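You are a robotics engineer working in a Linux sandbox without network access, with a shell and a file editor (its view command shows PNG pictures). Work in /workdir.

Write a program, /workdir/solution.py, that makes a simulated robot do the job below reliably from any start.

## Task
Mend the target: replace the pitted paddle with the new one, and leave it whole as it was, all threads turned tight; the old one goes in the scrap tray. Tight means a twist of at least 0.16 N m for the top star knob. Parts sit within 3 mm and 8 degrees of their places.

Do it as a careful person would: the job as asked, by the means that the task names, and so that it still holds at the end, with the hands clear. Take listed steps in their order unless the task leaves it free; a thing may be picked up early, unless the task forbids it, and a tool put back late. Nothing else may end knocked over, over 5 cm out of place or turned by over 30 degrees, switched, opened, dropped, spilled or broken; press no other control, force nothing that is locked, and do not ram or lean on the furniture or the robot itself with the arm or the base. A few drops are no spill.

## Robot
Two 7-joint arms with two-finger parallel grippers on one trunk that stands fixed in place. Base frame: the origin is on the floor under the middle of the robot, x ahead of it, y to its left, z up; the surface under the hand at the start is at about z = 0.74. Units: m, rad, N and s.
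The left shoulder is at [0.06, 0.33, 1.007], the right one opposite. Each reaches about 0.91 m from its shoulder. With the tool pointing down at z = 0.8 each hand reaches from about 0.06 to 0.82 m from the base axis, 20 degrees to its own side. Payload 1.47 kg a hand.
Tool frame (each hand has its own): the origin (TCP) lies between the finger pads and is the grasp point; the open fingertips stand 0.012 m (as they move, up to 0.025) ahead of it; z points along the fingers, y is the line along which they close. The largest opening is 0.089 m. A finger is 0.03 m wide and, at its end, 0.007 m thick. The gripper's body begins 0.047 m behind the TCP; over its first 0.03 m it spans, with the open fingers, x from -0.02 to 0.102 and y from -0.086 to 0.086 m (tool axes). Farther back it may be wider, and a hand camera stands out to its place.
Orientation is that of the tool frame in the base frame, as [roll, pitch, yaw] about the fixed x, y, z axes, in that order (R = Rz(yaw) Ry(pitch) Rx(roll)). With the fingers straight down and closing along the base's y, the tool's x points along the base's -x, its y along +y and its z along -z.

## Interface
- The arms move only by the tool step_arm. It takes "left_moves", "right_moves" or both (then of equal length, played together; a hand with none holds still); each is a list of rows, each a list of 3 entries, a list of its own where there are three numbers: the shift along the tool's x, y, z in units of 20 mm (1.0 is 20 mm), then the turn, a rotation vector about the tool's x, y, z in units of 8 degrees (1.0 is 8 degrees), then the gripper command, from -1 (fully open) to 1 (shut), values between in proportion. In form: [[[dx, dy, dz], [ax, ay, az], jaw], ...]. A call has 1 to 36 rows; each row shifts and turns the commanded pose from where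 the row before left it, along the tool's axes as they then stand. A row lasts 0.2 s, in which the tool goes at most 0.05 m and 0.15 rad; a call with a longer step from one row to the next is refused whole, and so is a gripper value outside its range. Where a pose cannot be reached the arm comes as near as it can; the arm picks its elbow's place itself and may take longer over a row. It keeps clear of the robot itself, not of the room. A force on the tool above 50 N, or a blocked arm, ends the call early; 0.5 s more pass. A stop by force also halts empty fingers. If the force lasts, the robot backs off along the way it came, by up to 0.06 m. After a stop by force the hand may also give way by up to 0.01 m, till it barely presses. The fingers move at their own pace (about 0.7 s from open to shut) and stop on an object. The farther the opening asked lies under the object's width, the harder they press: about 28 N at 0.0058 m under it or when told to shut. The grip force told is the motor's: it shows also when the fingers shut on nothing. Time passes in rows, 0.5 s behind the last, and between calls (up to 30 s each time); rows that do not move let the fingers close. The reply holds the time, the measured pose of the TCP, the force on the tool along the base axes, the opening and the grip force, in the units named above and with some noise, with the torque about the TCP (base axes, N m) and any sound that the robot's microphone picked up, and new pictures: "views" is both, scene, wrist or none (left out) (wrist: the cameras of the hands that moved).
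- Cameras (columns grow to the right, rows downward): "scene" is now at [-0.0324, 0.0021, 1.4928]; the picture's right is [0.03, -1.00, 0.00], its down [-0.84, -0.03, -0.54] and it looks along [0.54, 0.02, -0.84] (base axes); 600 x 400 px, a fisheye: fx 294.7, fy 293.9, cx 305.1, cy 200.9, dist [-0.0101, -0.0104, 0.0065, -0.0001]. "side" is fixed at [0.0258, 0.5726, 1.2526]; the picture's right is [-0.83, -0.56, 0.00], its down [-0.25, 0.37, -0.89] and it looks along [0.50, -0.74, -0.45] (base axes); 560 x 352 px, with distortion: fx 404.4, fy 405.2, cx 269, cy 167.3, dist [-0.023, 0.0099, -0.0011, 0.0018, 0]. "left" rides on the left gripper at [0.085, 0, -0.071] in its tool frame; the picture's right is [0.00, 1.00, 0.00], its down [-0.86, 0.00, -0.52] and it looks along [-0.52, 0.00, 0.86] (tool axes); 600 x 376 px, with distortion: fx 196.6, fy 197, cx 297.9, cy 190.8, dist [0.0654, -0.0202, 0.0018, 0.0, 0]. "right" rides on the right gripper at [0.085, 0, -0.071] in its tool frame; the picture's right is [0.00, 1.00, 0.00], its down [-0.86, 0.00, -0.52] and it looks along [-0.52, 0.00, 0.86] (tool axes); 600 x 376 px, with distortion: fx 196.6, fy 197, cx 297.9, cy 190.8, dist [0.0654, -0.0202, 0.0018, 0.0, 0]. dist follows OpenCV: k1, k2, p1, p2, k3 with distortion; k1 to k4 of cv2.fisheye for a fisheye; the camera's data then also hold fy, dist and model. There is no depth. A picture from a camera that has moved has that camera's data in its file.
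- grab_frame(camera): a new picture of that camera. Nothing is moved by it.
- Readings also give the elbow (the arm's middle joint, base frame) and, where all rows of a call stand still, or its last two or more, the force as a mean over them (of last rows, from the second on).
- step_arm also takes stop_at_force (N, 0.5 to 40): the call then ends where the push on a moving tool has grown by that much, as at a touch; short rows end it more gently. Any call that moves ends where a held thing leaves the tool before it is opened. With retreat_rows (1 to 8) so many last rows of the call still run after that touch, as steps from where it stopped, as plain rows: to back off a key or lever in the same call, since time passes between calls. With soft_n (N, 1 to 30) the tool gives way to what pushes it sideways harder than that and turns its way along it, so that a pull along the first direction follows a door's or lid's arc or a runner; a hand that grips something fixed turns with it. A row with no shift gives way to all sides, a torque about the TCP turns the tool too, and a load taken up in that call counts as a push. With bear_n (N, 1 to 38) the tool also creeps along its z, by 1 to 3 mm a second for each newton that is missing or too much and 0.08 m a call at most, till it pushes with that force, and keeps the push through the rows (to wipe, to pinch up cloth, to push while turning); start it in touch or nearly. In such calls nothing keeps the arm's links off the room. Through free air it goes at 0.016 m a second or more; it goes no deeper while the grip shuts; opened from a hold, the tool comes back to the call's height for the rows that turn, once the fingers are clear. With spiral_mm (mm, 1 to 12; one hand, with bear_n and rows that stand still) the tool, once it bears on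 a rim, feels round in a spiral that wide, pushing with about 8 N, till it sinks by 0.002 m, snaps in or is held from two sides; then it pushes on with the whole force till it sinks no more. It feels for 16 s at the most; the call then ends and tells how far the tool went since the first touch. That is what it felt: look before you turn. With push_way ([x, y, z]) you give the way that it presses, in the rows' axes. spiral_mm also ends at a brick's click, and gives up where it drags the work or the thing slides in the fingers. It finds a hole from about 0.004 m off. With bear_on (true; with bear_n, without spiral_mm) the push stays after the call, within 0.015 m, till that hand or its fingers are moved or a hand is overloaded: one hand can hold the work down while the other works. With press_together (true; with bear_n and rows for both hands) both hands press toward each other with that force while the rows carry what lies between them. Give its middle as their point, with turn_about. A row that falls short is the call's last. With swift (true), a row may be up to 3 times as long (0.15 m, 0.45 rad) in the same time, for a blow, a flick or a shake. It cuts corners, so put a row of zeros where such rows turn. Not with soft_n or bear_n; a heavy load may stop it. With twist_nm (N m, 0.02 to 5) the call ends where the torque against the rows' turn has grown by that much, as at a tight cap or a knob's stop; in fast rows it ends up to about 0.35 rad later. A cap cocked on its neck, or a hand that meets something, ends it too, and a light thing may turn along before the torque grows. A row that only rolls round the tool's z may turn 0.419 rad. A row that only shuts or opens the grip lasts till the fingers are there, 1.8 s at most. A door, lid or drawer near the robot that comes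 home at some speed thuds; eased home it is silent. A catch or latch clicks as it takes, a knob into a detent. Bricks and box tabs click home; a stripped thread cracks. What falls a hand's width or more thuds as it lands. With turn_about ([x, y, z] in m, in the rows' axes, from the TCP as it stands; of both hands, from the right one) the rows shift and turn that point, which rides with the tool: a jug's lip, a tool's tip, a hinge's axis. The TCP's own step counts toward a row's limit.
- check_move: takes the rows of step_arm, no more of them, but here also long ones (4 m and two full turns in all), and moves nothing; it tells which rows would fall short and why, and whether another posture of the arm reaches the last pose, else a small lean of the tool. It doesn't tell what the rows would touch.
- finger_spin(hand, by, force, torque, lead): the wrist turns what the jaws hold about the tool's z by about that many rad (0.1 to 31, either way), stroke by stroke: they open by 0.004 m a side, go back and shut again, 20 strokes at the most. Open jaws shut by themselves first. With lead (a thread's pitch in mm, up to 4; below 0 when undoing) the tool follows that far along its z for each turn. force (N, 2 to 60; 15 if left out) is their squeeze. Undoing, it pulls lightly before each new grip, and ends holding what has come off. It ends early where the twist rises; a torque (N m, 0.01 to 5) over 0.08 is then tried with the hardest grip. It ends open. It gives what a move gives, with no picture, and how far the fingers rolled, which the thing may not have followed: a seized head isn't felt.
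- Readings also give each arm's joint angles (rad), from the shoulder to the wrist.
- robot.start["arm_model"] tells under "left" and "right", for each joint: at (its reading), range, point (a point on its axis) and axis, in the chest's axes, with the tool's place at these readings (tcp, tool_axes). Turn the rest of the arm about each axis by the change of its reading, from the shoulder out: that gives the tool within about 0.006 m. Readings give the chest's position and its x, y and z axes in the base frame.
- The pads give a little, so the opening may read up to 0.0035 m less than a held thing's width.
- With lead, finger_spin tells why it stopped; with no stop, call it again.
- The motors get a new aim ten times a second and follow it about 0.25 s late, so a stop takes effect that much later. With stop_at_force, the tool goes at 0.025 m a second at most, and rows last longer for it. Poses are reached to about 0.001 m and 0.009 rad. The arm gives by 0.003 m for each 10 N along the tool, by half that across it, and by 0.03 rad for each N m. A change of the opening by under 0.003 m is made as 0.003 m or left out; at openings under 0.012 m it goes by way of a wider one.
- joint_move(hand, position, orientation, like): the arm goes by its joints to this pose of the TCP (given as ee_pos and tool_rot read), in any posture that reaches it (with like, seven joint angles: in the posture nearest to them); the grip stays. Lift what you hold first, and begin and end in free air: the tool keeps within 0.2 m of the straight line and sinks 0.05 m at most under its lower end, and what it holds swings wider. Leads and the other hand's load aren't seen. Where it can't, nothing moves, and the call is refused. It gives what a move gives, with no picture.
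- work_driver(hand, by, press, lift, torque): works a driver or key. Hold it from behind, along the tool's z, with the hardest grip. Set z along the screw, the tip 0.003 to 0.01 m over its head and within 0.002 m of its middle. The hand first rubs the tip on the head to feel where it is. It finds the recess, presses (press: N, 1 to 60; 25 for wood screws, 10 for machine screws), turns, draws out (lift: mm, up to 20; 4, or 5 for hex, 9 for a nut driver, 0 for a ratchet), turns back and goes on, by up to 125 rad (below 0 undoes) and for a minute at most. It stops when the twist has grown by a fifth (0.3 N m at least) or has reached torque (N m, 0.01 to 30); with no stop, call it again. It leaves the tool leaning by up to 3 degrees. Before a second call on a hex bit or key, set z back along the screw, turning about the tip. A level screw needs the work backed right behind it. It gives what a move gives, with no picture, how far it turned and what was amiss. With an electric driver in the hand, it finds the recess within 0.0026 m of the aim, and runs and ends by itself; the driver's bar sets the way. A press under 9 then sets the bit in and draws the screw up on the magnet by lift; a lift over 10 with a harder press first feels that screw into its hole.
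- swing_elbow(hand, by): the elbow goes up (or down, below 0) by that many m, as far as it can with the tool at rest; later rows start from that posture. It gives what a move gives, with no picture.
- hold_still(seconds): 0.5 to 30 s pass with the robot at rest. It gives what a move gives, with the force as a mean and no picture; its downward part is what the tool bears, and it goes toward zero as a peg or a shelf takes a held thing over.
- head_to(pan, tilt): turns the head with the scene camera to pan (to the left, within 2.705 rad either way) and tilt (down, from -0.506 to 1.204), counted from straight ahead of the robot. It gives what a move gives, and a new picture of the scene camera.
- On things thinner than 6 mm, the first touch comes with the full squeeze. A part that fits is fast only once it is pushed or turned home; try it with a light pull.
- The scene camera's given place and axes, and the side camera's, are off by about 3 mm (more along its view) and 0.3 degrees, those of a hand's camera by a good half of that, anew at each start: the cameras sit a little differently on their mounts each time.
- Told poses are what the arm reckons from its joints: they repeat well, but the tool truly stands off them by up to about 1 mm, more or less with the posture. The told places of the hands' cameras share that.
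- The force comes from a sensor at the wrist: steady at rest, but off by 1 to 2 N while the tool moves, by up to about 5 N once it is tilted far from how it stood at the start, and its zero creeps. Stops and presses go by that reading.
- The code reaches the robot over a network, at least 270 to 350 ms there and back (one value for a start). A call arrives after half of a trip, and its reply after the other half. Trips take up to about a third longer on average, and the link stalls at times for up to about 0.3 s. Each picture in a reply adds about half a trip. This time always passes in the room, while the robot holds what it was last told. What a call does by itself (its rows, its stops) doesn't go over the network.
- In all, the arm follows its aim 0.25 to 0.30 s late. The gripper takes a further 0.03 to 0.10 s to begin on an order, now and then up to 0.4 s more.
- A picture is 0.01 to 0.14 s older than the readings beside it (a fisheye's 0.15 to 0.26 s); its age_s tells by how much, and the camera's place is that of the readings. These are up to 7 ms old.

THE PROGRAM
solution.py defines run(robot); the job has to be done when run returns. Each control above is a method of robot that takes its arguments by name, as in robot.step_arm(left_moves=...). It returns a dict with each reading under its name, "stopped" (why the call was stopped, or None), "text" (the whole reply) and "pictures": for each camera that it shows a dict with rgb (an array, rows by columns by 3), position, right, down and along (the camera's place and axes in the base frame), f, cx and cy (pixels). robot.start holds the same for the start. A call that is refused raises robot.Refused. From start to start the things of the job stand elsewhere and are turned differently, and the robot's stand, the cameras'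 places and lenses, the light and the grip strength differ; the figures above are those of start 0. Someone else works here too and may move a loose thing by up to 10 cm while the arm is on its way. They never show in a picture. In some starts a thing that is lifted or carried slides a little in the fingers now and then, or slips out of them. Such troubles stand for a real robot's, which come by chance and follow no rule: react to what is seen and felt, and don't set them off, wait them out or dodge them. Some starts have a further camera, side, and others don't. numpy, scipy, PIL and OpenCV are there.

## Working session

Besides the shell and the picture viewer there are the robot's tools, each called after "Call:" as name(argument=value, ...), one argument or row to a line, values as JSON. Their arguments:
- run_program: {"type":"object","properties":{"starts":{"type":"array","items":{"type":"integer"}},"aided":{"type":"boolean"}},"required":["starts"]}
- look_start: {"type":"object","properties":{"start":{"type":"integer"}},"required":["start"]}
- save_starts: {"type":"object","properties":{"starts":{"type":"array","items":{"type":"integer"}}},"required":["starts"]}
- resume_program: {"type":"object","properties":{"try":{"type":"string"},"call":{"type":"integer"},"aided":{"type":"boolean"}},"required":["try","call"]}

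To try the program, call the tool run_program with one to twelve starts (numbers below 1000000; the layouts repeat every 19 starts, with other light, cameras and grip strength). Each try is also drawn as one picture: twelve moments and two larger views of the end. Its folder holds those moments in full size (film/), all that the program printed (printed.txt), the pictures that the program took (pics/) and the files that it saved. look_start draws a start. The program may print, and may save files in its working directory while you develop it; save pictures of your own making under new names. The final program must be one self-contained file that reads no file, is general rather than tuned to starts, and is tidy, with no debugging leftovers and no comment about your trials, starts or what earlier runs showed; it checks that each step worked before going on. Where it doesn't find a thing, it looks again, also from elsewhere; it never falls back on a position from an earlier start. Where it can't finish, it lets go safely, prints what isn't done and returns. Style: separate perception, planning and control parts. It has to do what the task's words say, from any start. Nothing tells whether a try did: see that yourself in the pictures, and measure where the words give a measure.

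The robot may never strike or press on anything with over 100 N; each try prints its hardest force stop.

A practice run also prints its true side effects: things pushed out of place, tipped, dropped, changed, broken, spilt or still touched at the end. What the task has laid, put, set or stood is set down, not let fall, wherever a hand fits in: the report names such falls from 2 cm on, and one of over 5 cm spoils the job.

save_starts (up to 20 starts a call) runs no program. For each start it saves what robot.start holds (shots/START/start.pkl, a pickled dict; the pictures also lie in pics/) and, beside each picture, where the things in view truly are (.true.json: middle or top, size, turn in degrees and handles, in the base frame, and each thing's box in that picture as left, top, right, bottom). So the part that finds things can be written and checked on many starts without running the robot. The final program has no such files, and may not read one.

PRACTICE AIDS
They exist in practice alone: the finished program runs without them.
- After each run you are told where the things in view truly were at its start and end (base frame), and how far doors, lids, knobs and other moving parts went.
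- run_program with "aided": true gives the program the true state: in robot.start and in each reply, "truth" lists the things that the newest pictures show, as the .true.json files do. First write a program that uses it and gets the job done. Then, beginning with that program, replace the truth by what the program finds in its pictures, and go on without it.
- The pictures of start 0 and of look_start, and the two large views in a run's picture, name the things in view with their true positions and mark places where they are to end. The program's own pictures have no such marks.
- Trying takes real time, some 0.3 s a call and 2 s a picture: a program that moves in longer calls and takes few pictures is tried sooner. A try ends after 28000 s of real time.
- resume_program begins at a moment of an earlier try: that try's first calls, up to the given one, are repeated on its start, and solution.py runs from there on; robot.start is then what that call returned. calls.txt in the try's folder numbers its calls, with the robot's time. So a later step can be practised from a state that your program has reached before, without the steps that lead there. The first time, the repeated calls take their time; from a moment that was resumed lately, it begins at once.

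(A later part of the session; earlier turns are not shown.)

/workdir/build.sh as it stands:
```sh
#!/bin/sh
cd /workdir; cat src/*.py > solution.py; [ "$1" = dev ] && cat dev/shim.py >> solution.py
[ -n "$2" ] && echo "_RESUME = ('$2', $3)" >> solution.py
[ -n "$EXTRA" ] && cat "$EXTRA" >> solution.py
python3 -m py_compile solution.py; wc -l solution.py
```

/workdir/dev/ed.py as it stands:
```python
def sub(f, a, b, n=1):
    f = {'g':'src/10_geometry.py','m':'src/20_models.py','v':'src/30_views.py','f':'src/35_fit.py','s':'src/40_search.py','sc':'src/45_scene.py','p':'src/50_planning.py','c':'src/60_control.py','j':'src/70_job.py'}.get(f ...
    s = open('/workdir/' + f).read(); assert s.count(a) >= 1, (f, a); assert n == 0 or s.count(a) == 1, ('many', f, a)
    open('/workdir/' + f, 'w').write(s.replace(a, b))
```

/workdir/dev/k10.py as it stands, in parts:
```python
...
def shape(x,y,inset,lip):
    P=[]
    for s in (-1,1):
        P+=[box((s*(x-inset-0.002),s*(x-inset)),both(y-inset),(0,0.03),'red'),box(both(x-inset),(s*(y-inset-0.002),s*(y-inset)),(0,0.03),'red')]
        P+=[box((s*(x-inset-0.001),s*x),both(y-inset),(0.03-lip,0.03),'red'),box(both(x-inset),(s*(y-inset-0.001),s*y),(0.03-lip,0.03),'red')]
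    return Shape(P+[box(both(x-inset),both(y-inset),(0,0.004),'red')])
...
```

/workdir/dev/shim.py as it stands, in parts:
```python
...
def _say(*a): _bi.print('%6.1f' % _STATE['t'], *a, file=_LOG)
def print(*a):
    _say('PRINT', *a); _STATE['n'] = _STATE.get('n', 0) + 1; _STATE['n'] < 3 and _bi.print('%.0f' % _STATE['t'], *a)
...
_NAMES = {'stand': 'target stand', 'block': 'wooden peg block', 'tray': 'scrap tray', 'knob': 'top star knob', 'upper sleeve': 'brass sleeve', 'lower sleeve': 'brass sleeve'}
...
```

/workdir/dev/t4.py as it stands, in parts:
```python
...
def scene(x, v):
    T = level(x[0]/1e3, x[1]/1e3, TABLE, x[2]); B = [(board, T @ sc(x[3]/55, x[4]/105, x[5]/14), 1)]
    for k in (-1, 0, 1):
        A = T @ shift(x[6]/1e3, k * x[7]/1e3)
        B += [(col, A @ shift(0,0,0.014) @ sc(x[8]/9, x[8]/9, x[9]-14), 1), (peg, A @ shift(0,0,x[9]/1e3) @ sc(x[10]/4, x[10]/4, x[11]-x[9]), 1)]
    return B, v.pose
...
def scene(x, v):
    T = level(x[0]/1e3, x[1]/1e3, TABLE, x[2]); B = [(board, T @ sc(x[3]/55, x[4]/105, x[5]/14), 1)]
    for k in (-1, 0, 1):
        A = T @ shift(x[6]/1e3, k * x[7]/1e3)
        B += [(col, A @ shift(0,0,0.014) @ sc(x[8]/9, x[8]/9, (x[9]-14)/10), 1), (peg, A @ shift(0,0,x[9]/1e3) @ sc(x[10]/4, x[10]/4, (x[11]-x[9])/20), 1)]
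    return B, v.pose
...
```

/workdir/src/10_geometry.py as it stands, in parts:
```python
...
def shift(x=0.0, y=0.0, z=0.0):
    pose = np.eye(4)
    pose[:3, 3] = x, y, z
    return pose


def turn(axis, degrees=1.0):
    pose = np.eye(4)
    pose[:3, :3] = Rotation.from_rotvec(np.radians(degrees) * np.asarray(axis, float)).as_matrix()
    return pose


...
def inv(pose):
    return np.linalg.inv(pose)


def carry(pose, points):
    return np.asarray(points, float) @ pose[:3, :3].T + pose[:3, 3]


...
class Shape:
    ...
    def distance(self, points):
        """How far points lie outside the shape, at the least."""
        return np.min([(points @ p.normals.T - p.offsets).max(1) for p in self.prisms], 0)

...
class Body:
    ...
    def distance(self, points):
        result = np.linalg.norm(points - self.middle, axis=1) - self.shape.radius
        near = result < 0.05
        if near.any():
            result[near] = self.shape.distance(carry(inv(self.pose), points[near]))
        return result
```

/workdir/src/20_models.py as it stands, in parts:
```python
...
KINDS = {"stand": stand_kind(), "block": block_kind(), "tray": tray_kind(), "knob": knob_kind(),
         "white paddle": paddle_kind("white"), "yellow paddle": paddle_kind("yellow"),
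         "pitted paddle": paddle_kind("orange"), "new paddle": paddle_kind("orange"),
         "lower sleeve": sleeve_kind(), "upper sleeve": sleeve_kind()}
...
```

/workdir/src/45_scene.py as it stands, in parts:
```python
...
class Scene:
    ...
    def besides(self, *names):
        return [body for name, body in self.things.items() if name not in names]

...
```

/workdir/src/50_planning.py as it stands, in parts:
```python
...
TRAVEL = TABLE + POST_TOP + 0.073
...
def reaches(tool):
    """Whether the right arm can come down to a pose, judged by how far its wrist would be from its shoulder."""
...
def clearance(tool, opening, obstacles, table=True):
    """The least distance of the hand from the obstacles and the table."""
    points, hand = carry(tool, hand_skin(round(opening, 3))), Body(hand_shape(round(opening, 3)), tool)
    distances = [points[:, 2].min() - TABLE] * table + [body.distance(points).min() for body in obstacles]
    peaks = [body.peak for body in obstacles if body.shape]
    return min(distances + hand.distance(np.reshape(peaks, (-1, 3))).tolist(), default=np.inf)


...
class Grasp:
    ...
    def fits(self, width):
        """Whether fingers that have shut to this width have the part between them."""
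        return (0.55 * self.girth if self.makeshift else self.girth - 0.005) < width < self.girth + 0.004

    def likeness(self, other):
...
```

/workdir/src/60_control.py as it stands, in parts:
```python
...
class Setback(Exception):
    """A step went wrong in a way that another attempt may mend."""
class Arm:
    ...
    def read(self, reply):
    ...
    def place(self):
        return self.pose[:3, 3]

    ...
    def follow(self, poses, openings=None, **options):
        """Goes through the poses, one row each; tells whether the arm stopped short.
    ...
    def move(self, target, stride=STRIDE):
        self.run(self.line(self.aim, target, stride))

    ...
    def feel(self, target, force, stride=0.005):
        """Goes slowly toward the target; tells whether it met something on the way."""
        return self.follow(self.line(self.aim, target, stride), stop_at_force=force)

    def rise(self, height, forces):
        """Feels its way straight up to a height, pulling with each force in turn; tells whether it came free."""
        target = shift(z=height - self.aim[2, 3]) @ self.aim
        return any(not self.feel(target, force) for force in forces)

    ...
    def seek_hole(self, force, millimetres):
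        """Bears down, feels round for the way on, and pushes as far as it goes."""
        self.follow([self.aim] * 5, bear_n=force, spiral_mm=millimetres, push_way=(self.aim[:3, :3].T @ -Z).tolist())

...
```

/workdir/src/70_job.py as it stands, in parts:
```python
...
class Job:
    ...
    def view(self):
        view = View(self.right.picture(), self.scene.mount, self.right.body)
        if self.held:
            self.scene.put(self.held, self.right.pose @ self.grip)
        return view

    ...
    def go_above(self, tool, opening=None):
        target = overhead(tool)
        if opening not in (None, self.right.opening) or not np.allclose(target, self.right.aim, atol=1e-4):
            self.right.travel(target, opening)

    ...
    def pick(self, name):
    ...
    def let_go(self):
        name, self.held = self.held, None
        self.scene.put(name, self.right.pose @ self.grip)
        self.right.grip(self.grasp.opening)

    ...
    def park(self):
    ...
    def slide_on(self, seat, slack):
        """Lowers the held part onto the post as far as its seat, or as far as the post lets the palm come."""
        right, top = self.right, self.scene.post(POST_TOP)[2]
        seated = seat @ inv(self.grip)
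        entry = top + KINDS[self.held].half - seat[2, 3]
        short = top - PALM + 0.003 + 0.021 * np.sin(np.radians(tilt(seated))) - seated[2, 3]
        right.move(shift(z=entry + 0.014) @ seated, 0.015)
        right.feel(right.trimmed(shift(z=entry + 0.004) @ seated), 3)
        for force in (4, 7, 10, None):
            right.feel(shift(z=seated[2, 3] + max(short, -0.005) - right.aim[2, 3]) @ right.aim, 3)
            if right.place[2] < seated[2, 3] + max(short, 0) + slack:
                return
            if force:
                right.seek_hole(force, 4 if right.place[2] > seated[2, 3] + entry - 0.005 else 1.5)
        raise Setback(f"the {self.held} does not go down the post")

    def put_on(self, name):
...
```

```bash
cd /workdir; cat > /tmp/e.py <<'EOF'
exec(open('/workdir/dev/ed.py').read())
sub('j','''        for force in (4, 7, 10, None):
            right.feel(shift(z=seated[2, 3] + max(short, -0.005) - right.aim[2, 3]) @ right.aim, 3)
            if right.place[2] < seated[2, 3] + max(short, 0) + slack:
                return
            if force:
                right.seek_hole(force, 4 if right.place[2] > seated[2, 3] + entry - 0.005 else 1.5)
        raise Setback(f"the {self.held} does not go down the post")
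''','''        forces = [4, 7, 10]
        while True:
            before = right.place[2]
            right.feel(shift(z=seated[2, 3] + max(short, -0.005) - right.aim[2, 3]) @ right.aim, 3)
            if right.place[2] < seated[2, 3] + max(short, 0) + slack:
                return
            on_rim = right.place[2] > seated[2, 3] + entry - 0.005
            if on_rim or right.place[2] > before - 0.002:
                if not forces:
                    raise Setback(f"the {self.held} does not go down the post")
                right.seek_hole(forces.pop(0), 4 if on_rim else 1.5)
''')
sub('p','''        return (0.55 * self.girth if self.makeshift else self.girth - 0.005) < width < self.girth + 0.004
''','''        least = min(self.girth / 2, 0.008) if self.makeshift else self.girth - 0.005
        return least < width < self.girth + 0.004
''')
EOF
python3 /tmp/e.py
cat > dev/extra_corner.py <<'EOF'
def _put(job, name, where, lean, height=0.012):
    """Dev test: leave a part in an awkward place."""
    job.pick(name); sc = job.scene
    rest = KINDS[name].rests[0]
    for yaw in range(0, 360, 15):
        pose = shift(*where[:2], height) @ turn(Z, yaw) @ rest
        tool = pose @ inv(job.grip)
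        if reaches(tool) and clearance(tool, job.grasp.girth + 0.008, sc.besides(name)) > 0.002 and min(b.distance(carry(pose, KINDS[name].shape.corners)).min() for b in sc.besides(name)) > 0.001: break
    else: _say('NO YAW'); return job.park()
    tool = shift(*tool[:3, 3]) @ turn(lean[:3], lean[3]) @ shift(*-tool[:3, 3]) @ tool
    job.go_above(tool); job.right.move(shift(z=0.04) @ tool); job.right.feel(tool, 3); job.grasp.opening = job.grasp.girth + 0.008; job.let_go(); job.right.follow([job.right.aim] * 5); job.right.rise(TRAVEL, (6,)); job.view()
    _say('DROP', name, [(t['centre'], t['yaw'], t['tilt']) for t in _STATE['truth'] if t['name'] == _NAMES.get(name, name) and t['centre'][2] < 0.79], where)
    job.mislaid.add(name)
def _tray(job, dx, dy):
    return job.scene.things['tray'].place + (dx, dy, 0)
_steps = Job.steps
def _st(self):
    s = _steps(self); k = int(abs(self.robot.start['right_ee_pos'][0]) * 1e4) % 3
    knob = lambda: _put(self, 'knob', _tray(self, (-0.04, -0.06, 0.0)[k], (-0.103, -0.103, -0.103)[k]), ((0, 1, 0, 40), (0, 1, 0, -40), (0, 1, 0, 0))[k], 0.012)
    sleeve = lambda: _put(self, 'upper sleeve', _tray(self, (-0.06, 0.0, -0.03)[k], (-0.055, -0.055, -0.1)[k]), ((0, 1, 0, 45), (1, 0, 0, 42), (0, 1, 0, 45))[k], 0.02)
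    yellow = lambda: _put(self, 'yellow paddle', ((0.215, -0.27), (0.225, -0.19), _tray(self, -0.11, -0.07))[k], (0, 1, 0, 0), 0.004)
    return s[:1] + [('put knob', knob), ('put yellow', yellow), ('put sleeve', sleeve)] + s[4:]
Job.steps = _st
EOF
EXTRA=dev/extra_corner.py ./build.sh dev; python3 - <<'EOF'
import pickle,glob
for d in sorted(glob.glob('/workdir/runs/027_*')):
    s=pickle.load(open(d+'/rec.pkl','rb'))[2]; print(d[-7:],int(abs(s['right_ee_pos'][0])*1e4)%3,end='; ')
EOF
```

```text
2035 solution.py
start57 2; start58 2; start60 1; start61 2; start63 0; start66 2; start67 0; start68 2; start69 0; start71 2; start73 1; start75 0; 
```

```bash
cd /workdir; ls; wc -l src/*.py; cat dev/extra_corner.py; cat build.sh
```

```text
__pycache__
build.sh
dev
dump.py
fallback_v2.py
pics
runs
shots
solution.py
src
src_v1
start0
  203 src/10_geometry.py
  121 src/20_models.py
  135 src/30_views.py
  130 src/35_fit.py
  133 src/40_search.py
  216 src/45_scene.py
  276 src/50_planning.py
  147 src/60_control.py
  578 src/70_job.py
 1939 total
def _put(job, name, where, lean, height=0.012):
    """Dev test: leave a part in an awkward place."""
    job.pick(name); sc = job.scene
    rest = KINDS[name].rests[0]
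    for yaw in range(0, 360, 15):
        pose = shift(*where[:2], height) @ turn(Z, yaw) @ rest
        tool = pose @ inv(job.grip)
        if reaches(tool) and clearance(tool, job.grasp.girth + 0.008, sc.besides(name)) > 0.002 and min(b.distance(carry(pose, KINDS[name].shape.corners)).min() for b in sc.besides(name)) > 0.001: break
    else: _say('NO YAW'); return job.park()
    tool = shift(*tool[:3, 3]) @ turn(lean[:3], lean[3]) @ shift(*-tool[:3, 3]) @ tool
    job.go_above(tool); job.right.move(shift(z=0.04) @ tool); job.right.feel(tool, 3); job.grasp.opening = job.grasp.girth + 0.008; job.let_go(); job.right.follow([job.right.aim] * 5); job.right.rise(TRAVEL, (6,)); job.view()
    _say('DROP', name, [(t['centre'], t['yaw'], t['tilt']) for t in _STATE['truth'] if t['name'] == _NAMES.get(name, name) and t['centre'][2] < 0.79], where)
    job.mislaid.add(name)
def _tray(job, dx, dy):
    return job.scene.things['tray'].place + (dx, dy, 0)
_steps = Job.steps
def _st(self):
    s = _steps(self); k = int(abs(self.robot.start['right_ee_pos'][0]) * 1e4) % 3
    knob = lambda: _put(self, 'knob', _tray(self, (-0.04, -0.06, 0.0)[k], (-0.103, -0.103, -0.103)[k]), ((0, 1, 0, 40), (0, 1, 0, -40), (0, 1, 0, 0))[k], 0.012)
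    sleeve = lambda: _put(self, 'upper sleeve', _tray(self, (-0.06, 0.0, -0.03)[k], (-0.055, -0.055, -0.1)[k]), ((0, 1, 0, 45), (1, 0, 0, 42), (0, 1, 0, 45))[k], 0.02)
    yellow = lambda: _put(self, 'yellow paddle', ((0.215, -0.27), (0.225, -0.19), _tray(self, -0.11, -0.07))[k], (0, 1, 0, 0), 0.004)
    return s[:1] + [('put knob', knob), ('put yellow', yellow), ('put sleeve', sleeve)] + s[4:]
Job.steps = _st
#!/bin/sh
cd /workdir; cat src/*.py > solution.py; [ "$1" = dev ] && cat dev/shim.py >> solution.py
[ -n "$2" ] && echo "_RESUME = ('$2', $3)" >> solution.py
[ -n "$EXTRA" ] && cat "$EXTRA" >> solution.py
python3 -m py_compile solution.py; wc -l solution.py
```

Call:
run_program(
  starts=[63,60,66,69],
  aided=true,
)

```text
start 63: the program ran to its end; ended at 773 s after 312 calls; force stops 0; side effects: tree yellow on the floor; picture: runs/030_start63/film.png
truly, at the start (base frame, m): target stand middle [0.474, -0.197, 0.826], turned -100.0 degrees; white paddle middle [0.467, -0.237, 0.789], turned -100.0 degrees; brass sleeve middle [0.474, -0.197, 0.813], turned -100.0 degrees; new paddle middle [0.437, -0.456, 0.746], turned -12.0 degrees; brass sleeve middle [0.474, -0.197, 0.861], turned -100.0 degrees; yellow paddle middle [0.467, -0.237, 0.884], turned -100.0 degrees; top star knob middle [0.474, -0.197, 0.914], turned -100.0 degrees; pitted paddle middle [0.482, -0.157, 0.837], turned 80.0 degrees; scrap tray top [0.435, 0.04, 0.744], turned -90.0 degrees; scrap tray middle [0.435, 0.04, 0.755], turned -90.0 degrees; wooden peg block middle [0.504, -0.391, 0.765], turned -101.0 degrees; patch pack middle [0.345, -0.53, 0.749], turned -86.0 degrees
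truly, at the end (base frame, m): target stand middle [0.474, -0.197, 0.826], turned -100.0 degrees; white paddle middle [0.467, -0.237, 0.789], turned -100.0 degrees; brass sleeve middle [0.474, -0.197, 0.813], turned -100.0 degrees; new paddle middle [0.437, -0.456, 0.746], turned -12.0 degrees; brass sleeve middle [0.474, -0.197, 0.862], turned -100.0 degrees; yellow paddle middle [0.28, -0.176, 0.019], turned -157.0 degrees; top star knob middle [0.375, -0.092, 0.755], turned -11.0 degrees; pitted paddle middle [0.481, -0.158, 0.836], turned 80.0 degrees; scrap tray top [0.435, 0.04, 0.744], turned -90.0 degrees; patch pack middle [0.345, -0.53, 0.749], turned -86.0 degrees; wooden peg block middle [0.504, -0.391, 0.765], turned -101.0 degrees; mop box middle [0.445, -0.531, 0.748], turned -86.0 degrees
truly, parts that move: mailer left inner wall turns from 90 (shut) to 0 (open) degrees: 0 at the start, 0 to 0 on the way, 0 at the end
357 Trying to put sleeve: the yellow paddle is not to be found
377 Trying to put sleeve: the right arm did not get where it was sent

start 60: the program ran to its end; ended at 891 s after 381 calls; force stops 0; side effects: none; picture: runs/030_start60/film.png
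truly, at the start (base frame, m): target stand middle [0.478, -0.062, 0.826], turned -51.0 degrees; white paddle middle [0.503, -0.094, 0.789], turned -51.0 degrees; brass sleeve middle [0.478, -0.062, 0.813], turned -51.0 degrees; new paddle middle [0.257, -0.282, 0.773], turned -141.0 degrees; brass sleeve middle [0.477, -0.062, 0.861], turned -51.0 degrees; yellow paddle middle [0.503, -0.094, 0.884], turned -51.0 degrees; top star knob middle [0.478, -0.062, 0.914], turned -51.0 degrees; pitted paddle middle [0.453, -0.031, 0.836], turned 129.0 degrees; scrap tray top [0.385, 0.14, 0.744], turned -90.0 degrees; scrap tray middle [0.385, 0.14, 0.755], turned -90.0 degrees; wooden peg block middle [0.34, -0.273, 0.765], turned -101.0 degrees
truly, at the end (base frame, m): target stand middle [0.478, -0.062, 0.826], turned -52.0 degrees; white paddle middle [0.503, -0.094, 0.788], turned -51.0 degrees; brass sleeve middle [0.478, -0.062, 0.813], turned -51.0 degrees; new paddle middle [0.452, -0.031, 0.836], turned 129.0 degrees; brass sleeve middle [0.377, 0.094, 0.752], turned 135.0 degrees; yellow paddle middle [0.265, -0.189, 0.759], turned 1.0 degrees; top star knob middle [0.364, 0.036, 0.756], turned 95.0 degrees; pitted paddle middle [0.383, 0.141, 0.763], turned 56.0 degrees; scrap tray top [0.385, 0.14, 0.744], turned -90.0 degrees; patch pack middle [0.295, -0.43, 0.749], turned -86.0 degrees; wooden peg block middle [0.34, -0.273, 0.765], turned -101.0 degrees; mop box middle [0.395, -0.43, 0.748], turned -86.0 degrees; mailer left inner wall middle [0.33, -0.558, 0.741], turned to 0.0 degrees (shut 90.0, open 0.0); mailer left wall top middle [0.33, -0.59, 0.741], turned to 0.0 degrees (shut 90.0, open 0.0); mailer left outer wall middle [0.33, -0.622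, 0.741], turned to -0.0 degrees (shut 90.0, open 0.0)
truly, parts that move: mailer left inner wall turns from 90 (shut) to 0 (open) degrees: 0 at the start, 0 to 0 on the way, 0 at the end; mailer left wall top turns from 90 (shut) to 0 (open) degrees: 0 at the start, 0 to 0 on the way, 0 at the end; mailer left outer wall turns from 90 (shut) to 0 (open) degrees: -0 at the start, -0 to -0 on the way, -0 at the end; mailer left lid wing turns from 90 (shut) to 0 (open) degrees: 0 at the start, 0 to 0 on the way, 0 at the end; mailer left back ear turns from 90 (shut) to 0 (open) degrees: 0 at the start, 0 to 0 on the way, 0 at the end; mailer left front ear turns from 90 (shut) to 0 (open) degrees: -0 at the start, -0 to -0 on the way, -0 at the end; mailer back wall turns from 90 (shut) to 0 (open) degrees: -0 at the start, -0 to -0 on the way, -0 at the end; mailer lid turns from 90 (shut) to 0 (open) degrees: -0 at the start, -0 to -0 on the way, -0 at the end
285 Trying to put sleeve: the right arm did not get where it was sent
423 Trying to put back the sleeve: there is no room to grip the upper sleeve

start 66: the program ran to its end; ended at 667 s after 261 calls; force stops 0; side effects: none; picture: runs/030_start66/film.png
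truly, at the start (base frame, m): target stand middle [0.488, -0.082, 0.826], turned -72.0 degrees; white paddle middle [0.501, -0.12, 0.789], turned -72.0 degrees; brass sleeve middle [0.488, -0.082, 0.813], turned -72.0 degrees; new paddle middle [0.443, -0.276, 0.773], turned 179.0 degrees; brass sleeve middle [0.488, -0.081, 0.861], turned -72.0 degrees; yellow paddle middle [0.501, -0.12, 0.884], turned -72.0 degrees; top star knob middle [0.488, -0.082, 0.914], turned -72.0 degrees; pitted paddle middle [0.476, -0.043, 0.836], turned 108.0 degrees; scrap tray top [0.435, 0.14, 0.744], turned -90.0 degrees; scrap tray middle [0.435, 0.14, 0.755], turned -90.0 degrees; wooden peg block middle [0.42, -0.284, 0.765], turned -106.0 degrees
truly, at the end (base frame, m): target stand middle [0.488, -0.082, 0.826], turned -72.0 degrees; white paddle middle [0.501, -0.12, 0.789], turned -72.0 degrees; brass sleeve middle [0.488, -0.082, 0.813], turned -72.0 degrees; new paddle middle [0.477, -0.043, 0.836], turned 106.0 degrees; brass sleeve middle [0.488, -0.082, 0.861], turned 37.0 degrees; yellow paddle middle [0.501, -0.12, 0.884], turned -71.0 degrees; top star knob middle [0.488, -0.082, 0.914], turned 25.0 degrees; pitted paddle middle [0.434, 0.141, 0.763], turned 52.0 degrees; scrap tray top [0.435, 0.14, 0.744], turned -90.0 degrees; patch pack middle [0.345, -0.43, 0.749], turned -86.0 degrees; wooden peg block middle [0.42, -0.287, 0.765], turned -107.0 degrees; mop box middle [0.445, -0.43, 0.748], turned -86.0 degrees; mailer left inner wall middle [0.38, -0.558, 0.741], turned to 0.0 degrees (shut 90.0, open 0.0); mailer left wall top middle [0.38, -0.59, 0.741], turned to 0.0 degrees (shut 90.0, open 0.0); mailer left outer wall middle [0.38, -0.622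, 0.741], turned to -0.0 degrees (shut 90.0, open 0.0); mailer left front ear middle [0.296, -0.63, 0.741], turned to -0.0 degrees (shut 90.0, open 0.0)
truly, parts that move: mailer left inner wall turns from 90 (shut) to 0 (open) degrees: 0 at the start, 0 to 0 on the way, 0 at the end; mailer left wall top turns from 90 (shut) to 0 (open) degrees: 0 at the start, 0 to 0 on the way, 0 at the end; mailer left outer wall turns from 90 (shut) to 0 (open) degrees: -0 at the start, -0 to -0 on the way, -0 at the end; mailer left front ear turns from 90 (shut) to 0 (open) degrees: -0 at the start, -0 to -0 on the way, -0 at the end; mailer left lid wing turns from 90 (shut) to 0 (open) degrees: 0 at the start, 0 to 0 on the way, 0 at the end; mailer left back ear turns from 90 (shut) to 0 (open) degrees: 0 at the start, 0 to 0 on the way, 0 at the end
455 Trying to screw the knob on tight: the fingers did not get hold of the knob

start 69: the program ran to its end; ended at 261 s after 93 calls; force stops 0; side effects: none; picture: runs/030_start69/film.png
truly, at the start (base frame, m): target stand middle [0.532, -0.103, 0.826], turned -55.0 degrees; white paddle middle [0.555, -0.136, 0.789], turned -55.0 degrees; brass sleeve middle [0.532, -0.103, 0.813], turned -55.0 degrees; new paddle middle [0.453, -0.315, 0.773], turned -105.0 degrees; brass sleeve middle [0.532, -0.102, 0.861], turned -55.0 degrees; yellow paddle middle [0.555, -0.136, 0.884], turned -55.0 degrees; top star knob middle [0.532, -0.103, 0.914], turned -55.0 degrees; pitted paddle middle [0.509, -0.07, 0.836], turned 125.0 degrees; scrap tray top [0.535, 0.14, 0.744], turned -90.0 degrees; wooden peg block middle [0.51, -0.311, 0.765], turned -90.0 degrees; patch pack middle [0.445,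 -0.43, 0.749], turned -86.0 degrees; mop box middle [0.545, -0.43, 0.748], turned -86.0 degrees
truly, at the end (base frame, m): target stand middle [0.532, -0.103, 0.826], turned -54.0 degrees; white paddle middle [0.556, -0.136, 0.789], turned -54.0 degrees; brass sleeve middle [0.532, -0.103, 0.813], turned -54.0 degrees; new paddle middle [0.453, -0.315, 0.773], turned -105.0 degrees; brass sleeve middle [0.532, -0.103, 0.861], turned 26.0 degrees; yellow paddle middle [0.572, -0.102, 0.884], turned 1.0 degrees; top star knob middle [0.421, -0.155, 0.754], turned 2.0 degrees; pitted paddle middle [0.497, -0.124, 0.836], turned -149.0 degrees; scrap tray top [0.535, 0.14, 0.744], turned -90.0 degrees; patch pack middle [0.445, -0.43, 0.749], turned -86.0 degrees; wooden peg block middle [0.51, -0.311, 0.765], turned -90.0 degrees; mop box middle [0.545, -0.43, 0.748], turned -86.0 degrees; mailer left inner wall middle [0.48, -0.558, 0.741], turned to 0.0 degrees (shut 90.0, open 0.0)
truly, parts that move: mailer left inner wall turns from 90 (shut) to 0 (open) degrees: 0 at the start, 0 to 0 on the way, 0 at the end; mailer left wall top turns from 90 (shut) to 0 (open) degrees: 0 at the start, 0 to 0 on the way, 0 at the end; mailer left back ear turns from 90 (shut) to 0 (open) degrees: 0 at the start, 0 to 0 on the way, 0 at the end; mailer left outer wall turns from 90 (shut) to 0 (open) degrees: -0 at the start, -0 to -0 on the way, -0 at the end
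171 Trying to put knob: the right arm did not get where it was sent
180 Trying to put knob: the right arm did not get where it was sent
```

```bash
cd /workdir; cat src/10_geometry.py src/20_models.py src/30_views.py
```

```text
import functools
import itertools

import cv2
import numpy as np
from scipy import ndimage
from scipy.spatial import KDTree
from scipy.spatial.transform import Rotation

# ============================================================================
# Geometry: poses are 4 x 4 matrices, lengths are metres, angles are degrees
# ============================================================================

X, Y, Z = np.eye(3)


def shift(x=0.0, y=0.0, z=0.0):
    pose = np.eye(4)
    pose[:3, 3] = x, y, z
    return pose


def turn(axis, degrees=1.0):
    pose = np.eye(4)
    pose[:3, :3] = Rotation.from_rotvec(np.radians(degrees) * np.asarray(axis, float)).as_matrix()
    return pose


def twist(values):
    """A small motion, given as three shifts and a rotation vector."""
    return shift(*values[:3]) @ turn(values[3:])


def untwist(pose):
    return np.r_[pose[:3, 3], Rotation.from_matrix(pose[:3, :3]).as_rotvec(degrees=True)]


def inv(pose):
    return np.linalg.inv(pose)


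def carry(pose, points):
    return np.asarray(points, float) @ pose[:3, :3].T + pose[:3, 3]


def unit(vectors):
    return vectors / np.maximum(np.linalg.norm(vectors, axis=-1, keepdims=True), 1e-12)


def wrap(degrees):
    return (degrees + 180.0) % 360.0 - 180.0


def heading(pose):
    """The compass direction of a pose's x axis."""
    return np.degrees(np.arctan2(pose[1, 0], pose[0, 0]))


def tilt(pose):
    """The angle between a pose's z axis and the vertical."""
    return np.degrees(np.arccos(np.clip(pose[2, 2], -1.0, 1.0)))


def level(x, y, z, yaw=0.0):
    return shift(x, y, z) @ turn(Z, yaw)


def spun(pose, degrees):
    """A pose turned on the spot about the vertical."""
    return level(*pose[:3, 3], degrees) @ shift(*-pose[:3, 3]) @ pose


def gap(a, b):
    """Distance and angle between two poses."""
    step = untwist(inv(a) @ b)
    return np.linalg.norm(step[:3]), np.linalg.norm(step[3:])


def blend(a, b, share):
    pose = a @ turn(untwist(inv(a) @ b)[3:], share)
    pose[:3, 3] = a[:3, 3] + share * (b[:3, 3] - a[:3, 3])
    return pose


class Prism:
    """A convex polygon drawn out along z, of one material (its tint)."""

    FACES = 34

    def __init__(self, polygon, low, high, tint, place=np.eye(4)):
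        count = len(polygon)
        below = np.c_[polygon, np.full(count, low)]
        above = np.c_[polygon, np.full(count, high)]
        sides = unit(np.cross(np.roll(below, -1, 0) - below, Z))
        normals = np.vstack([sides, Z, -Z]) @ place[:3, :3].T
        below, above = carry(place, below), carry(place, above)
        offsets = np.sum(normals * np.vstack([below, above[0], below[0]]), 1)
        spare = self.FACES - count - 2
        self.normals = np.vstack([normals, np.tile(normals[0], (spare, 1))])
        self.offsets = np.r_[offsets, np.full(spare, offsets[0])]
        side = np.arange(count)
        self.starts = np.vstack([above, below, below])
        self.ends = np.vstack([np.roll(above, -1, 0), np.roll(below, -1, 0), above])
        self.between = np.c_[np.tile(side, 3), np.r_[np.repeat([count, count + 1], count), np.roll(side, 1)]]
        self.corners = np.vstack([below, above])
        self.middle = self.corners.mean(0)
        self.tint = tint

    def skin(self, spacing):
        """Points spread over the prism's surface."""
        def run(start, end):
            return np.linspace(start, end, 2 + int(np.linalg.norm(end - start, axis=-1).max() / spacing)).reshape(-1, 3)

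        rings = np.split(self.corners, 2)
        rims = [np.vstack([run(a, b) for a, b in zip(ring, np.roll(ring, -1, 0))]) for ring in rings]
        points = np.vstack([run(*rims)] + [run(rim, rim.mean(0)) for rim in rims])
        return points[np.unique(np.round(points / spacing * 1.5), axis=0, return_index=True)[1]]


def box(xs, ys, zs, tint, place=np.eye(4)):
    (x0, x1), (y0, y1) = sorted(xs), sorted(ys)
    return Prism(np.array([[x0, y0], [x1, y0], [x1, y1], [x0, y1]]), *zs, tint, place)


def cylinder(radius, low, high, tint, place=np.eye(4)):
    angles = np.linspace(0, 2 * np.pi, Prism.FACES - 2, endpoint=False)
    return Prism(1.003 * radius * np.c_[np.cos(angles), np.sin(angles)], low, high, tint, place)


class Shape:
    """A rigid thing made of prisms."""

    def __init__(self, prisms):
        self.prisms = prisms
        self.normals = np.array([p.normals for p in prisms])
        self.offsets = np.array([p.offsets for p in prisms])
        self.corners = np.vstack([p.corners for p in prisms])
        self.tints = np.array([p.tint for p in prisms])
        self.middle = (self.corners.min(0) + self.corners.max(0)) / 2
        self.radius = np.linalg.norm(self.corners - self.middle, axis=1).max()

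    def cast(self, eye, rays):
        """For each ray from the eye: how far it goes to the shape, and the tint that it meets."""
        slope = (rays @ self.normals.reshape(-1, 3).T).reshape(len(rays), *self.offsets.shape)
        slope[np.abs(slope) < 1e-9] = 1e-9
        reach = (self.offsets - self.normals @ eye) / slope
        enter = np.where(slope < 0, reach, -np.inf).max(2)
        leave = np.where(slope > 0, reach, np.inf).min(2)
        enter[(enter > leave) | (enter < 0)] = np.inf
        return enter.min(1), np.where(np.isfinite(enter.min(1)), self.tints[enter.argmin(1)], "")

    def distance(self, points):
        """How far points lie outside the shape, at the least."""
        return np.min([(points @ p.normals.T - p.offsets).max(1) for p in self.prisms], 0)

    def outline(self, eye, spacing):
        """Points on the outlines of the prisms as the eye sees them, with outward directions and tints."""
        points, outward, tints = [], [], []
        for prism in self.prisms:
            facing = (prism.normals @ eye > prism.offsets)[prism.between]
            rim = facing[:, 0] != facing[:, 1]
            if not rim.any():
                continue
            start, run = prism.starts[rim], prism.ends[rim] - prism.starts[rim]
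            sight = start + run / 2 - eye
            across = np.cross(run, unit(sight))
            length = np.linalg.norm(across, axis=1) / np.linalg.norm(sight, axis=1)
            total = np.cumsum(length)
            at = np.arange(spacing / 2, total[-1], spacing)
            edge = np.searchsorted(total, at)
            spots = start[edge] + run[edge] * (1 - (total[edge] - at) / length[edge])[:, None]
            across = unit(across[edge])
            points.append(spots)
            outward.append(across * np.sign(np.sum(across * (spots - prism.middle), 1))[:, None])
            tints += [prism.tint] * len(at)
        return np.vstack(points), np.vstack(outward), np.array(tints, dtype=self.tints.dtype)


class Body:
    """A shape at a pose in the base frame."""

    def __init__(self, shape, pose):
        self.shape, self.pose = shape, pose

    @property
    def place(self):
        return self.pose[:3, 3]

    @property
    def middle(self):
        return carry(self.pose, self.shape.middle)

    @property
    def peak(self):
        corners = carry(self.pose, self.shape.corners)
        return corners[corners[:, 2].argmax()]

    def distance(self, points):
        result = np.linalg.norm(points - self.middle, axis=1) - self.shape.radius
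        near = result < 0.05
        if near.any():
            result[near] = self.shape.distance(carry(inv(self.pose), points[near]))
        return result


# ============================================================================
# Models: the sizes of the things and of the hand
# ============================================================================

TABLE = 0.74
HUB_RADIUS, HUB_HALF, BORE_RADIUS = 0.010, 0.013, 0.005
DISC_AT, DISC_RADIUS, PLATE_HALF, ARM_HALF = 0.068, 0.0222, 0.0015, 0.006
SLEEVE_RADIUS, SLEEVE_HALF, CHAMFER = 0.009, 0.011, 0.0009
KNOB_RADIUS, KNOB_HALF, BOSS_RADIUS = 0.0168, 0.014, 0.009
POST_TOP, THREAD_PITCH, THREAD_LEAD_IN, THREAD_TURNS = 0.172, 0.00125, 0.004, 6.0
TRAY_HALF, TRAY_LIP, TRAY_RIM, TRAY_FLOOR = (0.075, 0.090), 0.004, 0.030, 0.004

OPEN, PALM = 0.0888, 0.047
DOWN = turn(Y, 180)


def both(size):
    return -size, size


def tube(radius, half, tint):
    return [cylinder(radius, *both(half - CHAMFER), tint), cylinder(radius - CHAMFER, *both(half), tint),
            cylinder(BORE_RADIUS, *both(half + 0.00005), "bore")]


class Kind:
    """A sort of thing: its shape, the coloured mark to look for, the ways it can lie, and the turn that repeats it.

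    A part that goes on the post has its origin in the middle of its bore, which runs along z. It is 2 * half long
    and girth wide where it is gripped."""

    def __init__(self, prisms, mark, rests, period=360, half=0.0, girth=0.0, reversible=False):
        self.shape, self.mark = Shape(prisms), Shape(mark)
        self.rests = [shift(z=TABLE) @ rest for rest in rests]
        self.period, self.half, self.girth, self.reversible = period, half, girth, reversible


def paddle_kind(tint):
    blade = [box((HUB_RADIUS - 0.001, DISC_AT - DISC_RADIUS + 0.002), both(PLATE_HALF), both(ARM_HALF), tint),
             cylinder(DISC_RADIUS, *both(PLATE_HALF), tint, shift(DISC_AT) @ turn(X, 90))]
    rests = shift(z=0.014) @ turn(Y, -7), shift(z=HUB_RADIUS) @ turn(Y, 3) @ turn(X, 90)
    rests = [shift(z=raised) @ rest for raised in (0, 0.012) for rest in rests]
    return Kind(tube(HUB_RADIUS, HUB_HALF, "steel") + blade, blade, rests, 360, HUB_HALF, 2 * HUB_RADIUS, True)


def sleeve_kind():
    prisms = tube(SLEEVE_RADIUS, SLEEVE_HALF, "brass")
    rests = shift(z=SLEEVE_HALF), shift(z=SLEEVE_RADIUS) @ turn(Y, 90)
    return Kind(prisms, prisms[:1], rests, 180, SLEEVE_HALF, 2 * SLEEVE_RADIUS, True)


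def knob_kind():
    top = KNOB_HALF - 0.0012
    prisms = [cylinder(BOSS_RADIUS, -KNOB_HALF, 0, "black"), cylinder(0.0142, 0, top, "black")]
    prisms += [cylinder(0.005, 0, top, "black", turn(Z, 30 + 60 * i) @ shift(KNOB_RADIUS - 0.005)) for i in range(6)]
    rests = [shift(z=height) @ turn(Y, lean) for height, lean in ((0.014, 0), (0.014, 180), (0.014, 63), (0.016, 90))]
    return Kind(prisms, prisms, rests, 360, KNOB_HALF, 2 * KNOB_RADIUS)


def stand_kind():
    base = box(both(0.075), both(0.060), (0, 0.010), "black")
    return Kind([base, cylinder(0.009, 0.010, 0.036, "black"), cylinder(0.004, 0.036, POST_TOP, "steel")],
                [base], [np.eye(4)])


def block_kind():
    plate = box(both(0.055), both(0.105), (0, 0.014), "wood")
    pegs = [cylinder(radius, 0.014, top, "wood", shift(-0.035, y))
            for y in (-0.075, 0.0, 0.075) for radius, top in ((0.009, 0.025), (0.0045, 0.050))]
    return Kind([plate] + pegs, [plate], [np.eye(4)], 180)


def tray_kind():
    x, y = TRAY_HALF
    prisms = [box(both(x), both(y), (0, TRAY_FLOOR), "red")]
    for side, (inner, outer, low) in itertools.product((-1, 1), ((0.002, 0, 0), (0.001, TRAY_LIP, TRAY_RIM - 0.003))):
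        prisms.append(box((side * (x - inner), side * (x + outer)), both(y), (low, TRAY_RIM), "red"))
        prisms.append(box(both(x), (side * (y - inner), side * (y + outer)), (low, TRAY_RIM), "red"))
    return Kind(prisms, [box(both(x + TRAY_LIP), both(y + TRAY_LIP), (0, TRAY_RIM), "red")], [np.eye(4)], 180)


KINDS = {"stand": stand_kind(), "block": block_kind(), "tray": tray_kind(), "knob": knob_kind(),
         "white paddle": paddle_kind("white"), "yellow paddle": paddle_kind("yellow"),
         "pitted paddle": paddle_kind("orange"), "new paddle": paddle_kind("orange"),
         "lower sleeve": sleeve_kind(), "upper sleeve": sleeve_kind()}

# Where each part sits on the stand, from the bottom up.
SEATS = {"white paddle": shift(z=0.049), "lower sleeve": shift(z=0.073), "pitted paddle": level(0, 0, 0.097, 180),
         "upper sleeve": shift(z=0.121), "yellow paddle": shift(z=0.145), "knob": shift(z=0.174)}
AS_FOUND = tuple(SEATS)
AS_MENDED = tuple(name.replace("pitted", "new") for name in SEATS)
SEATS["new paddle"] = SEATS["pitted paddle"]


def is_paddle(name):
    return name.endswith("paddle")


def tip_reach(width):
    """How far the fingertips stand ahead of the tool's origin; they swing on a parallel linkage."""
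    return np.sqrt(0.055 ** 2 - (width / 2 - 0.009) ** 2) - 0.0297


@functools.lru_cache(maxsize=None)
def hand_shape(width):
    """The two fingers, then the palm, the wrist and the camera's bracket, drawn out backwards."""
    tip, half = tip_reach(width), width / 2
    finger = np.array([[half, tip], [half, tip - 0.075], [half + 0.042, tip - 0.075], [half + 0.007, tip]])
    upright = turn(Z, 90) @ turn(X, 90)
    return Shape([Prism(finger, *both(0.015), "hand", turn(Z, side) @ upright) for side in (0, 180)] + [
        box(both(0.021), both(half + 0.042), (-0.2, -PALM), "hand"),
        cylinder(0.045, -0.2, -0.077, "hand"),
        box((0.03, 0.103), both(0.035), (-0.2, -PALM), "hand")])


@functools.lru_cache(maxsize=None)
def hand_skin(width):
    prisms = hand_shape(width).prisms
    return np.vstack([p.skin(0.004) for p in prisms[:2]] + [p.skin(0.012) for p in prisms[2:]])


# ============================================================================
# Perception: pictures and their colours
# ============================================================================

# Hue, its tolerance, and the least saturation of each coloured material.
HUES = {"red": (0.5, 5, 0.40), "orange": (16, 5, 0.42), "wood": (31.5, 4, 0.25),
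        "brass": (46, 11, 0.30), "yellow": (49.5, 7, 0.45)}


def ramp(values, zero, one):
    return np.clip((values - zero) / (one - zero), 0.0, 1.0)


def sample(image, pixels):
    """Bilinear samples of an image at an array of pixels."""
    flat = np.asarray(pixels, np.float32).reshape(-1, 2)
    count = len(flat)
    flat = np.vstack([flat, np.zeros((-count % 1024 or 1024, 2), np.float32)]).reshape(-1, 1024, 2)
    values = cv2.remap(image, flat, None, cv2.INTER_LINEAR)
    return values.reshape(-1, *image.shape[2:])[:count].reshape(*pixels.shape[:-1], *image.shape[2:])


def without_cast(rgb):
    """The picture balanced so that its commonest light colour is grey."""
    colours = rgb[::4, ::4].reshape(-1, 3)
    logs = np.log(colours[(colours.mean(1) > 50) & (colours.max(1) < 250)] + 4.0)
    chroma, cast = logs - logs.mean(1, keepdims=True), np.zeros(3)
    for width in (0.15, 0.1, 0.06, 0.04):
        weights = np.exp(-0.5 * np.sum((chroma - cast) ** 2, 1) / width ** 2) + 1e-12
        cast = weights @ chroma / weights.sum()
    return (rgb / np.exp(cast)).astype(np.float32)


def first_hit(bodies, eye, points):
    """Range and tint of what the eye meets first on its way through each point."""
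    ranges, tints = np.full(len(points), np.inf), np.full(len(points), "", dtype="U8")
    for body in bodies:
        back = inv(body.pose)
        origin = carry(back, eye)
        rays = unit(carry(back, points) - origin)
        near = np.linalg.norm(np.cross(rays, body.shape.middle - origin), axis=1) < body.shape.radius
        if near.any():
            reach, tint = body.shape.cast(origin, rays[near])
            closer = reach < ranges[near]
            index = np.flatnonzero(near)[closer]
            ranges[index], tints[index] = reach[closer], tint[closer]
    return ranges, tints


def camera_pose(picture):
    pose = shift(*picture["position"])
    axes = np.column_stack([picture[key] for key in ("right", "down", "along")])
    pose[:3, :3] = Rotation.from_matrix(axes).as_matrix()
    return pose


class View:
    """One picture from a hand's camera; mount is how the camera truly sits against its told place."""

    def __init__(self, picture, mount, hand):
        self.rgb = without_cast(np.asarray(picture["rgb"], np.float32))
        self.told = camera_pose(picture)
        self.pose = self.told @ mount
        self.focal = np.array([picture["f"], picture.get("fy", picture["f"])])
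        self.centre = np.array([picture["cx"], picture["cy"]])
        self.dist = np.r_[np.asarray(picture.get("dist", []), float), np.zeros(5)]
        self.hands, self.likenesses = [hand], {}
        self.rgb *= 128 / self.table_brightness()
        self.smooth = cv2.GaussianBlur(np.dstack([self.rgb, 400 * (self.rgb.mean(2) / 255) ** 2]), (0, 0), 0.6)

    @property
    def eye(self):
        return self.pose[:3, 3]

    def stretch(self, r):
        """How much the lens scales a ray that runs r off its axis for each unit along it."""
        k = self.dist
        return 1 + r * r * (k[0] + r * r * (k[1] + r * r * k[4]))

    def project(self, points):
        """Pixels of points in the base frame; points that the camera cannot see land far outside."""
        local = carry(inv(self.pose), points)
        depth = np.maximum(local[..., 2], 1e-6)
        x, y = local[..., 0] / depth, local[..., 1] / depth
        r = np.clip(np.hypot(x, y), 1e-9, 100)
        scale, (p, q) = self.stretch(r), self.dist[2:4]
        u = x * scale + 2 * p * x * y + q * (r * r + 2 * x * x)
        v = y * scale + 2 * q * x * y + p * (r * r + 2 * y * y)
        return np.where((r < 1.75)[..., None], np.stack([u, v], -1) * self.focal + self.centre, -1000.0)

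    def inside(self, pixels, margin=2):
        rows, columns = self.rgb.shape[:2]
        return np.all((pixels > margin) & (pixels < np.array([columns, rows]) - 1 - margin), -1)

    def table_brightness(self):
        pixels = self.project(np.mgrid[0.25:0.65:0.01, -0.5:0.3:0.01, TABLE:TABLE:1j].reshape(3, -1).T)
        colours = sample(self.rgb, pixels[self.inside(pixels)])
        grey = colours.mean(1)[np.ptp(colours, axis=1) < 0.15 * colours.mean(1)]
        if len(grey) < 30:
            grey = self.rgb.mean(2)
        return np.median(grey[grey > 0.6 * np.percentile(grey, 80)])

    def likeness(self, tint):
        """For each pixel, from 0 to 1, how much it looks like that material."""
        if tint not in self.likenesses:
            self.likenesses[tint] = self.classify(tint)
        return self.likenesses[tint]

    def classify(self, tint):
        rgb = self.smooth[..., :3]
        red, green, blue = np.moveaxis(rgb, 2, 0)
        value = rgb.max(2) / 128
        saturation = np.ptp(rgb, axis=2) / (rgb.max(2) + 8)
        if tint == "black":
            return ramp(value, 0.68, 0.55) * ramp(saturation, 0.3, 0.2)
        if tint == "table":
            steepness = ndimage.gaussian_gradient_magnitude(value, 1.0)
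            return (ramp(value, 0.55, 0.65) * ramp(value, 1.55, 1.4) * ramp(saturation, 0.17, 0.11)
                    * ramp(steepness, 0.03, 0.018))
        hue, tolerance, least = HUES[tint]
        off = np.abs(np.degrees(np.arctan2(3 ** 0.5 * (green - blue), 2 * red - green - blue)) - hue)
        return ramp(off, 1.6 * tolerance, tolerance) * ramp(saturation, 0.6 * least, least)

    def clear_of(self, bodies):
        """1 where the picture shows neither the hand nor one of the bodies, else 0."""
        rows, columns = self.rgb.shape[:2]
        flat = (np.mgrid[1:rows:3, 1:columns:3][::-1].transpose(1, 2, 0) - self.centre) / self.focal
        radii = np.linspace(1e-6, 1.75, 100)
        seen = np.linalg.norm(flat, axis=2, keepdims=True) + 1e-9
        rays = np.dstack([flat / seen * np.interp(seen, radii * self.stretch(radii), radii), np.ones_like(seen)])
        ranges, _ = first_hit(self.hands + list(bodies), self.eye, carry(self.pose, rays.reshape(-1, 3)))
        clear = np.isinf(ranges).reshape(seen.shape[:2]).astype(np.float32)
        return cv2.erode(cv2.resize(clear, (columns, rows), interpolation=cv2.INTER_NEAREST), np.ones((7, 7)))
```

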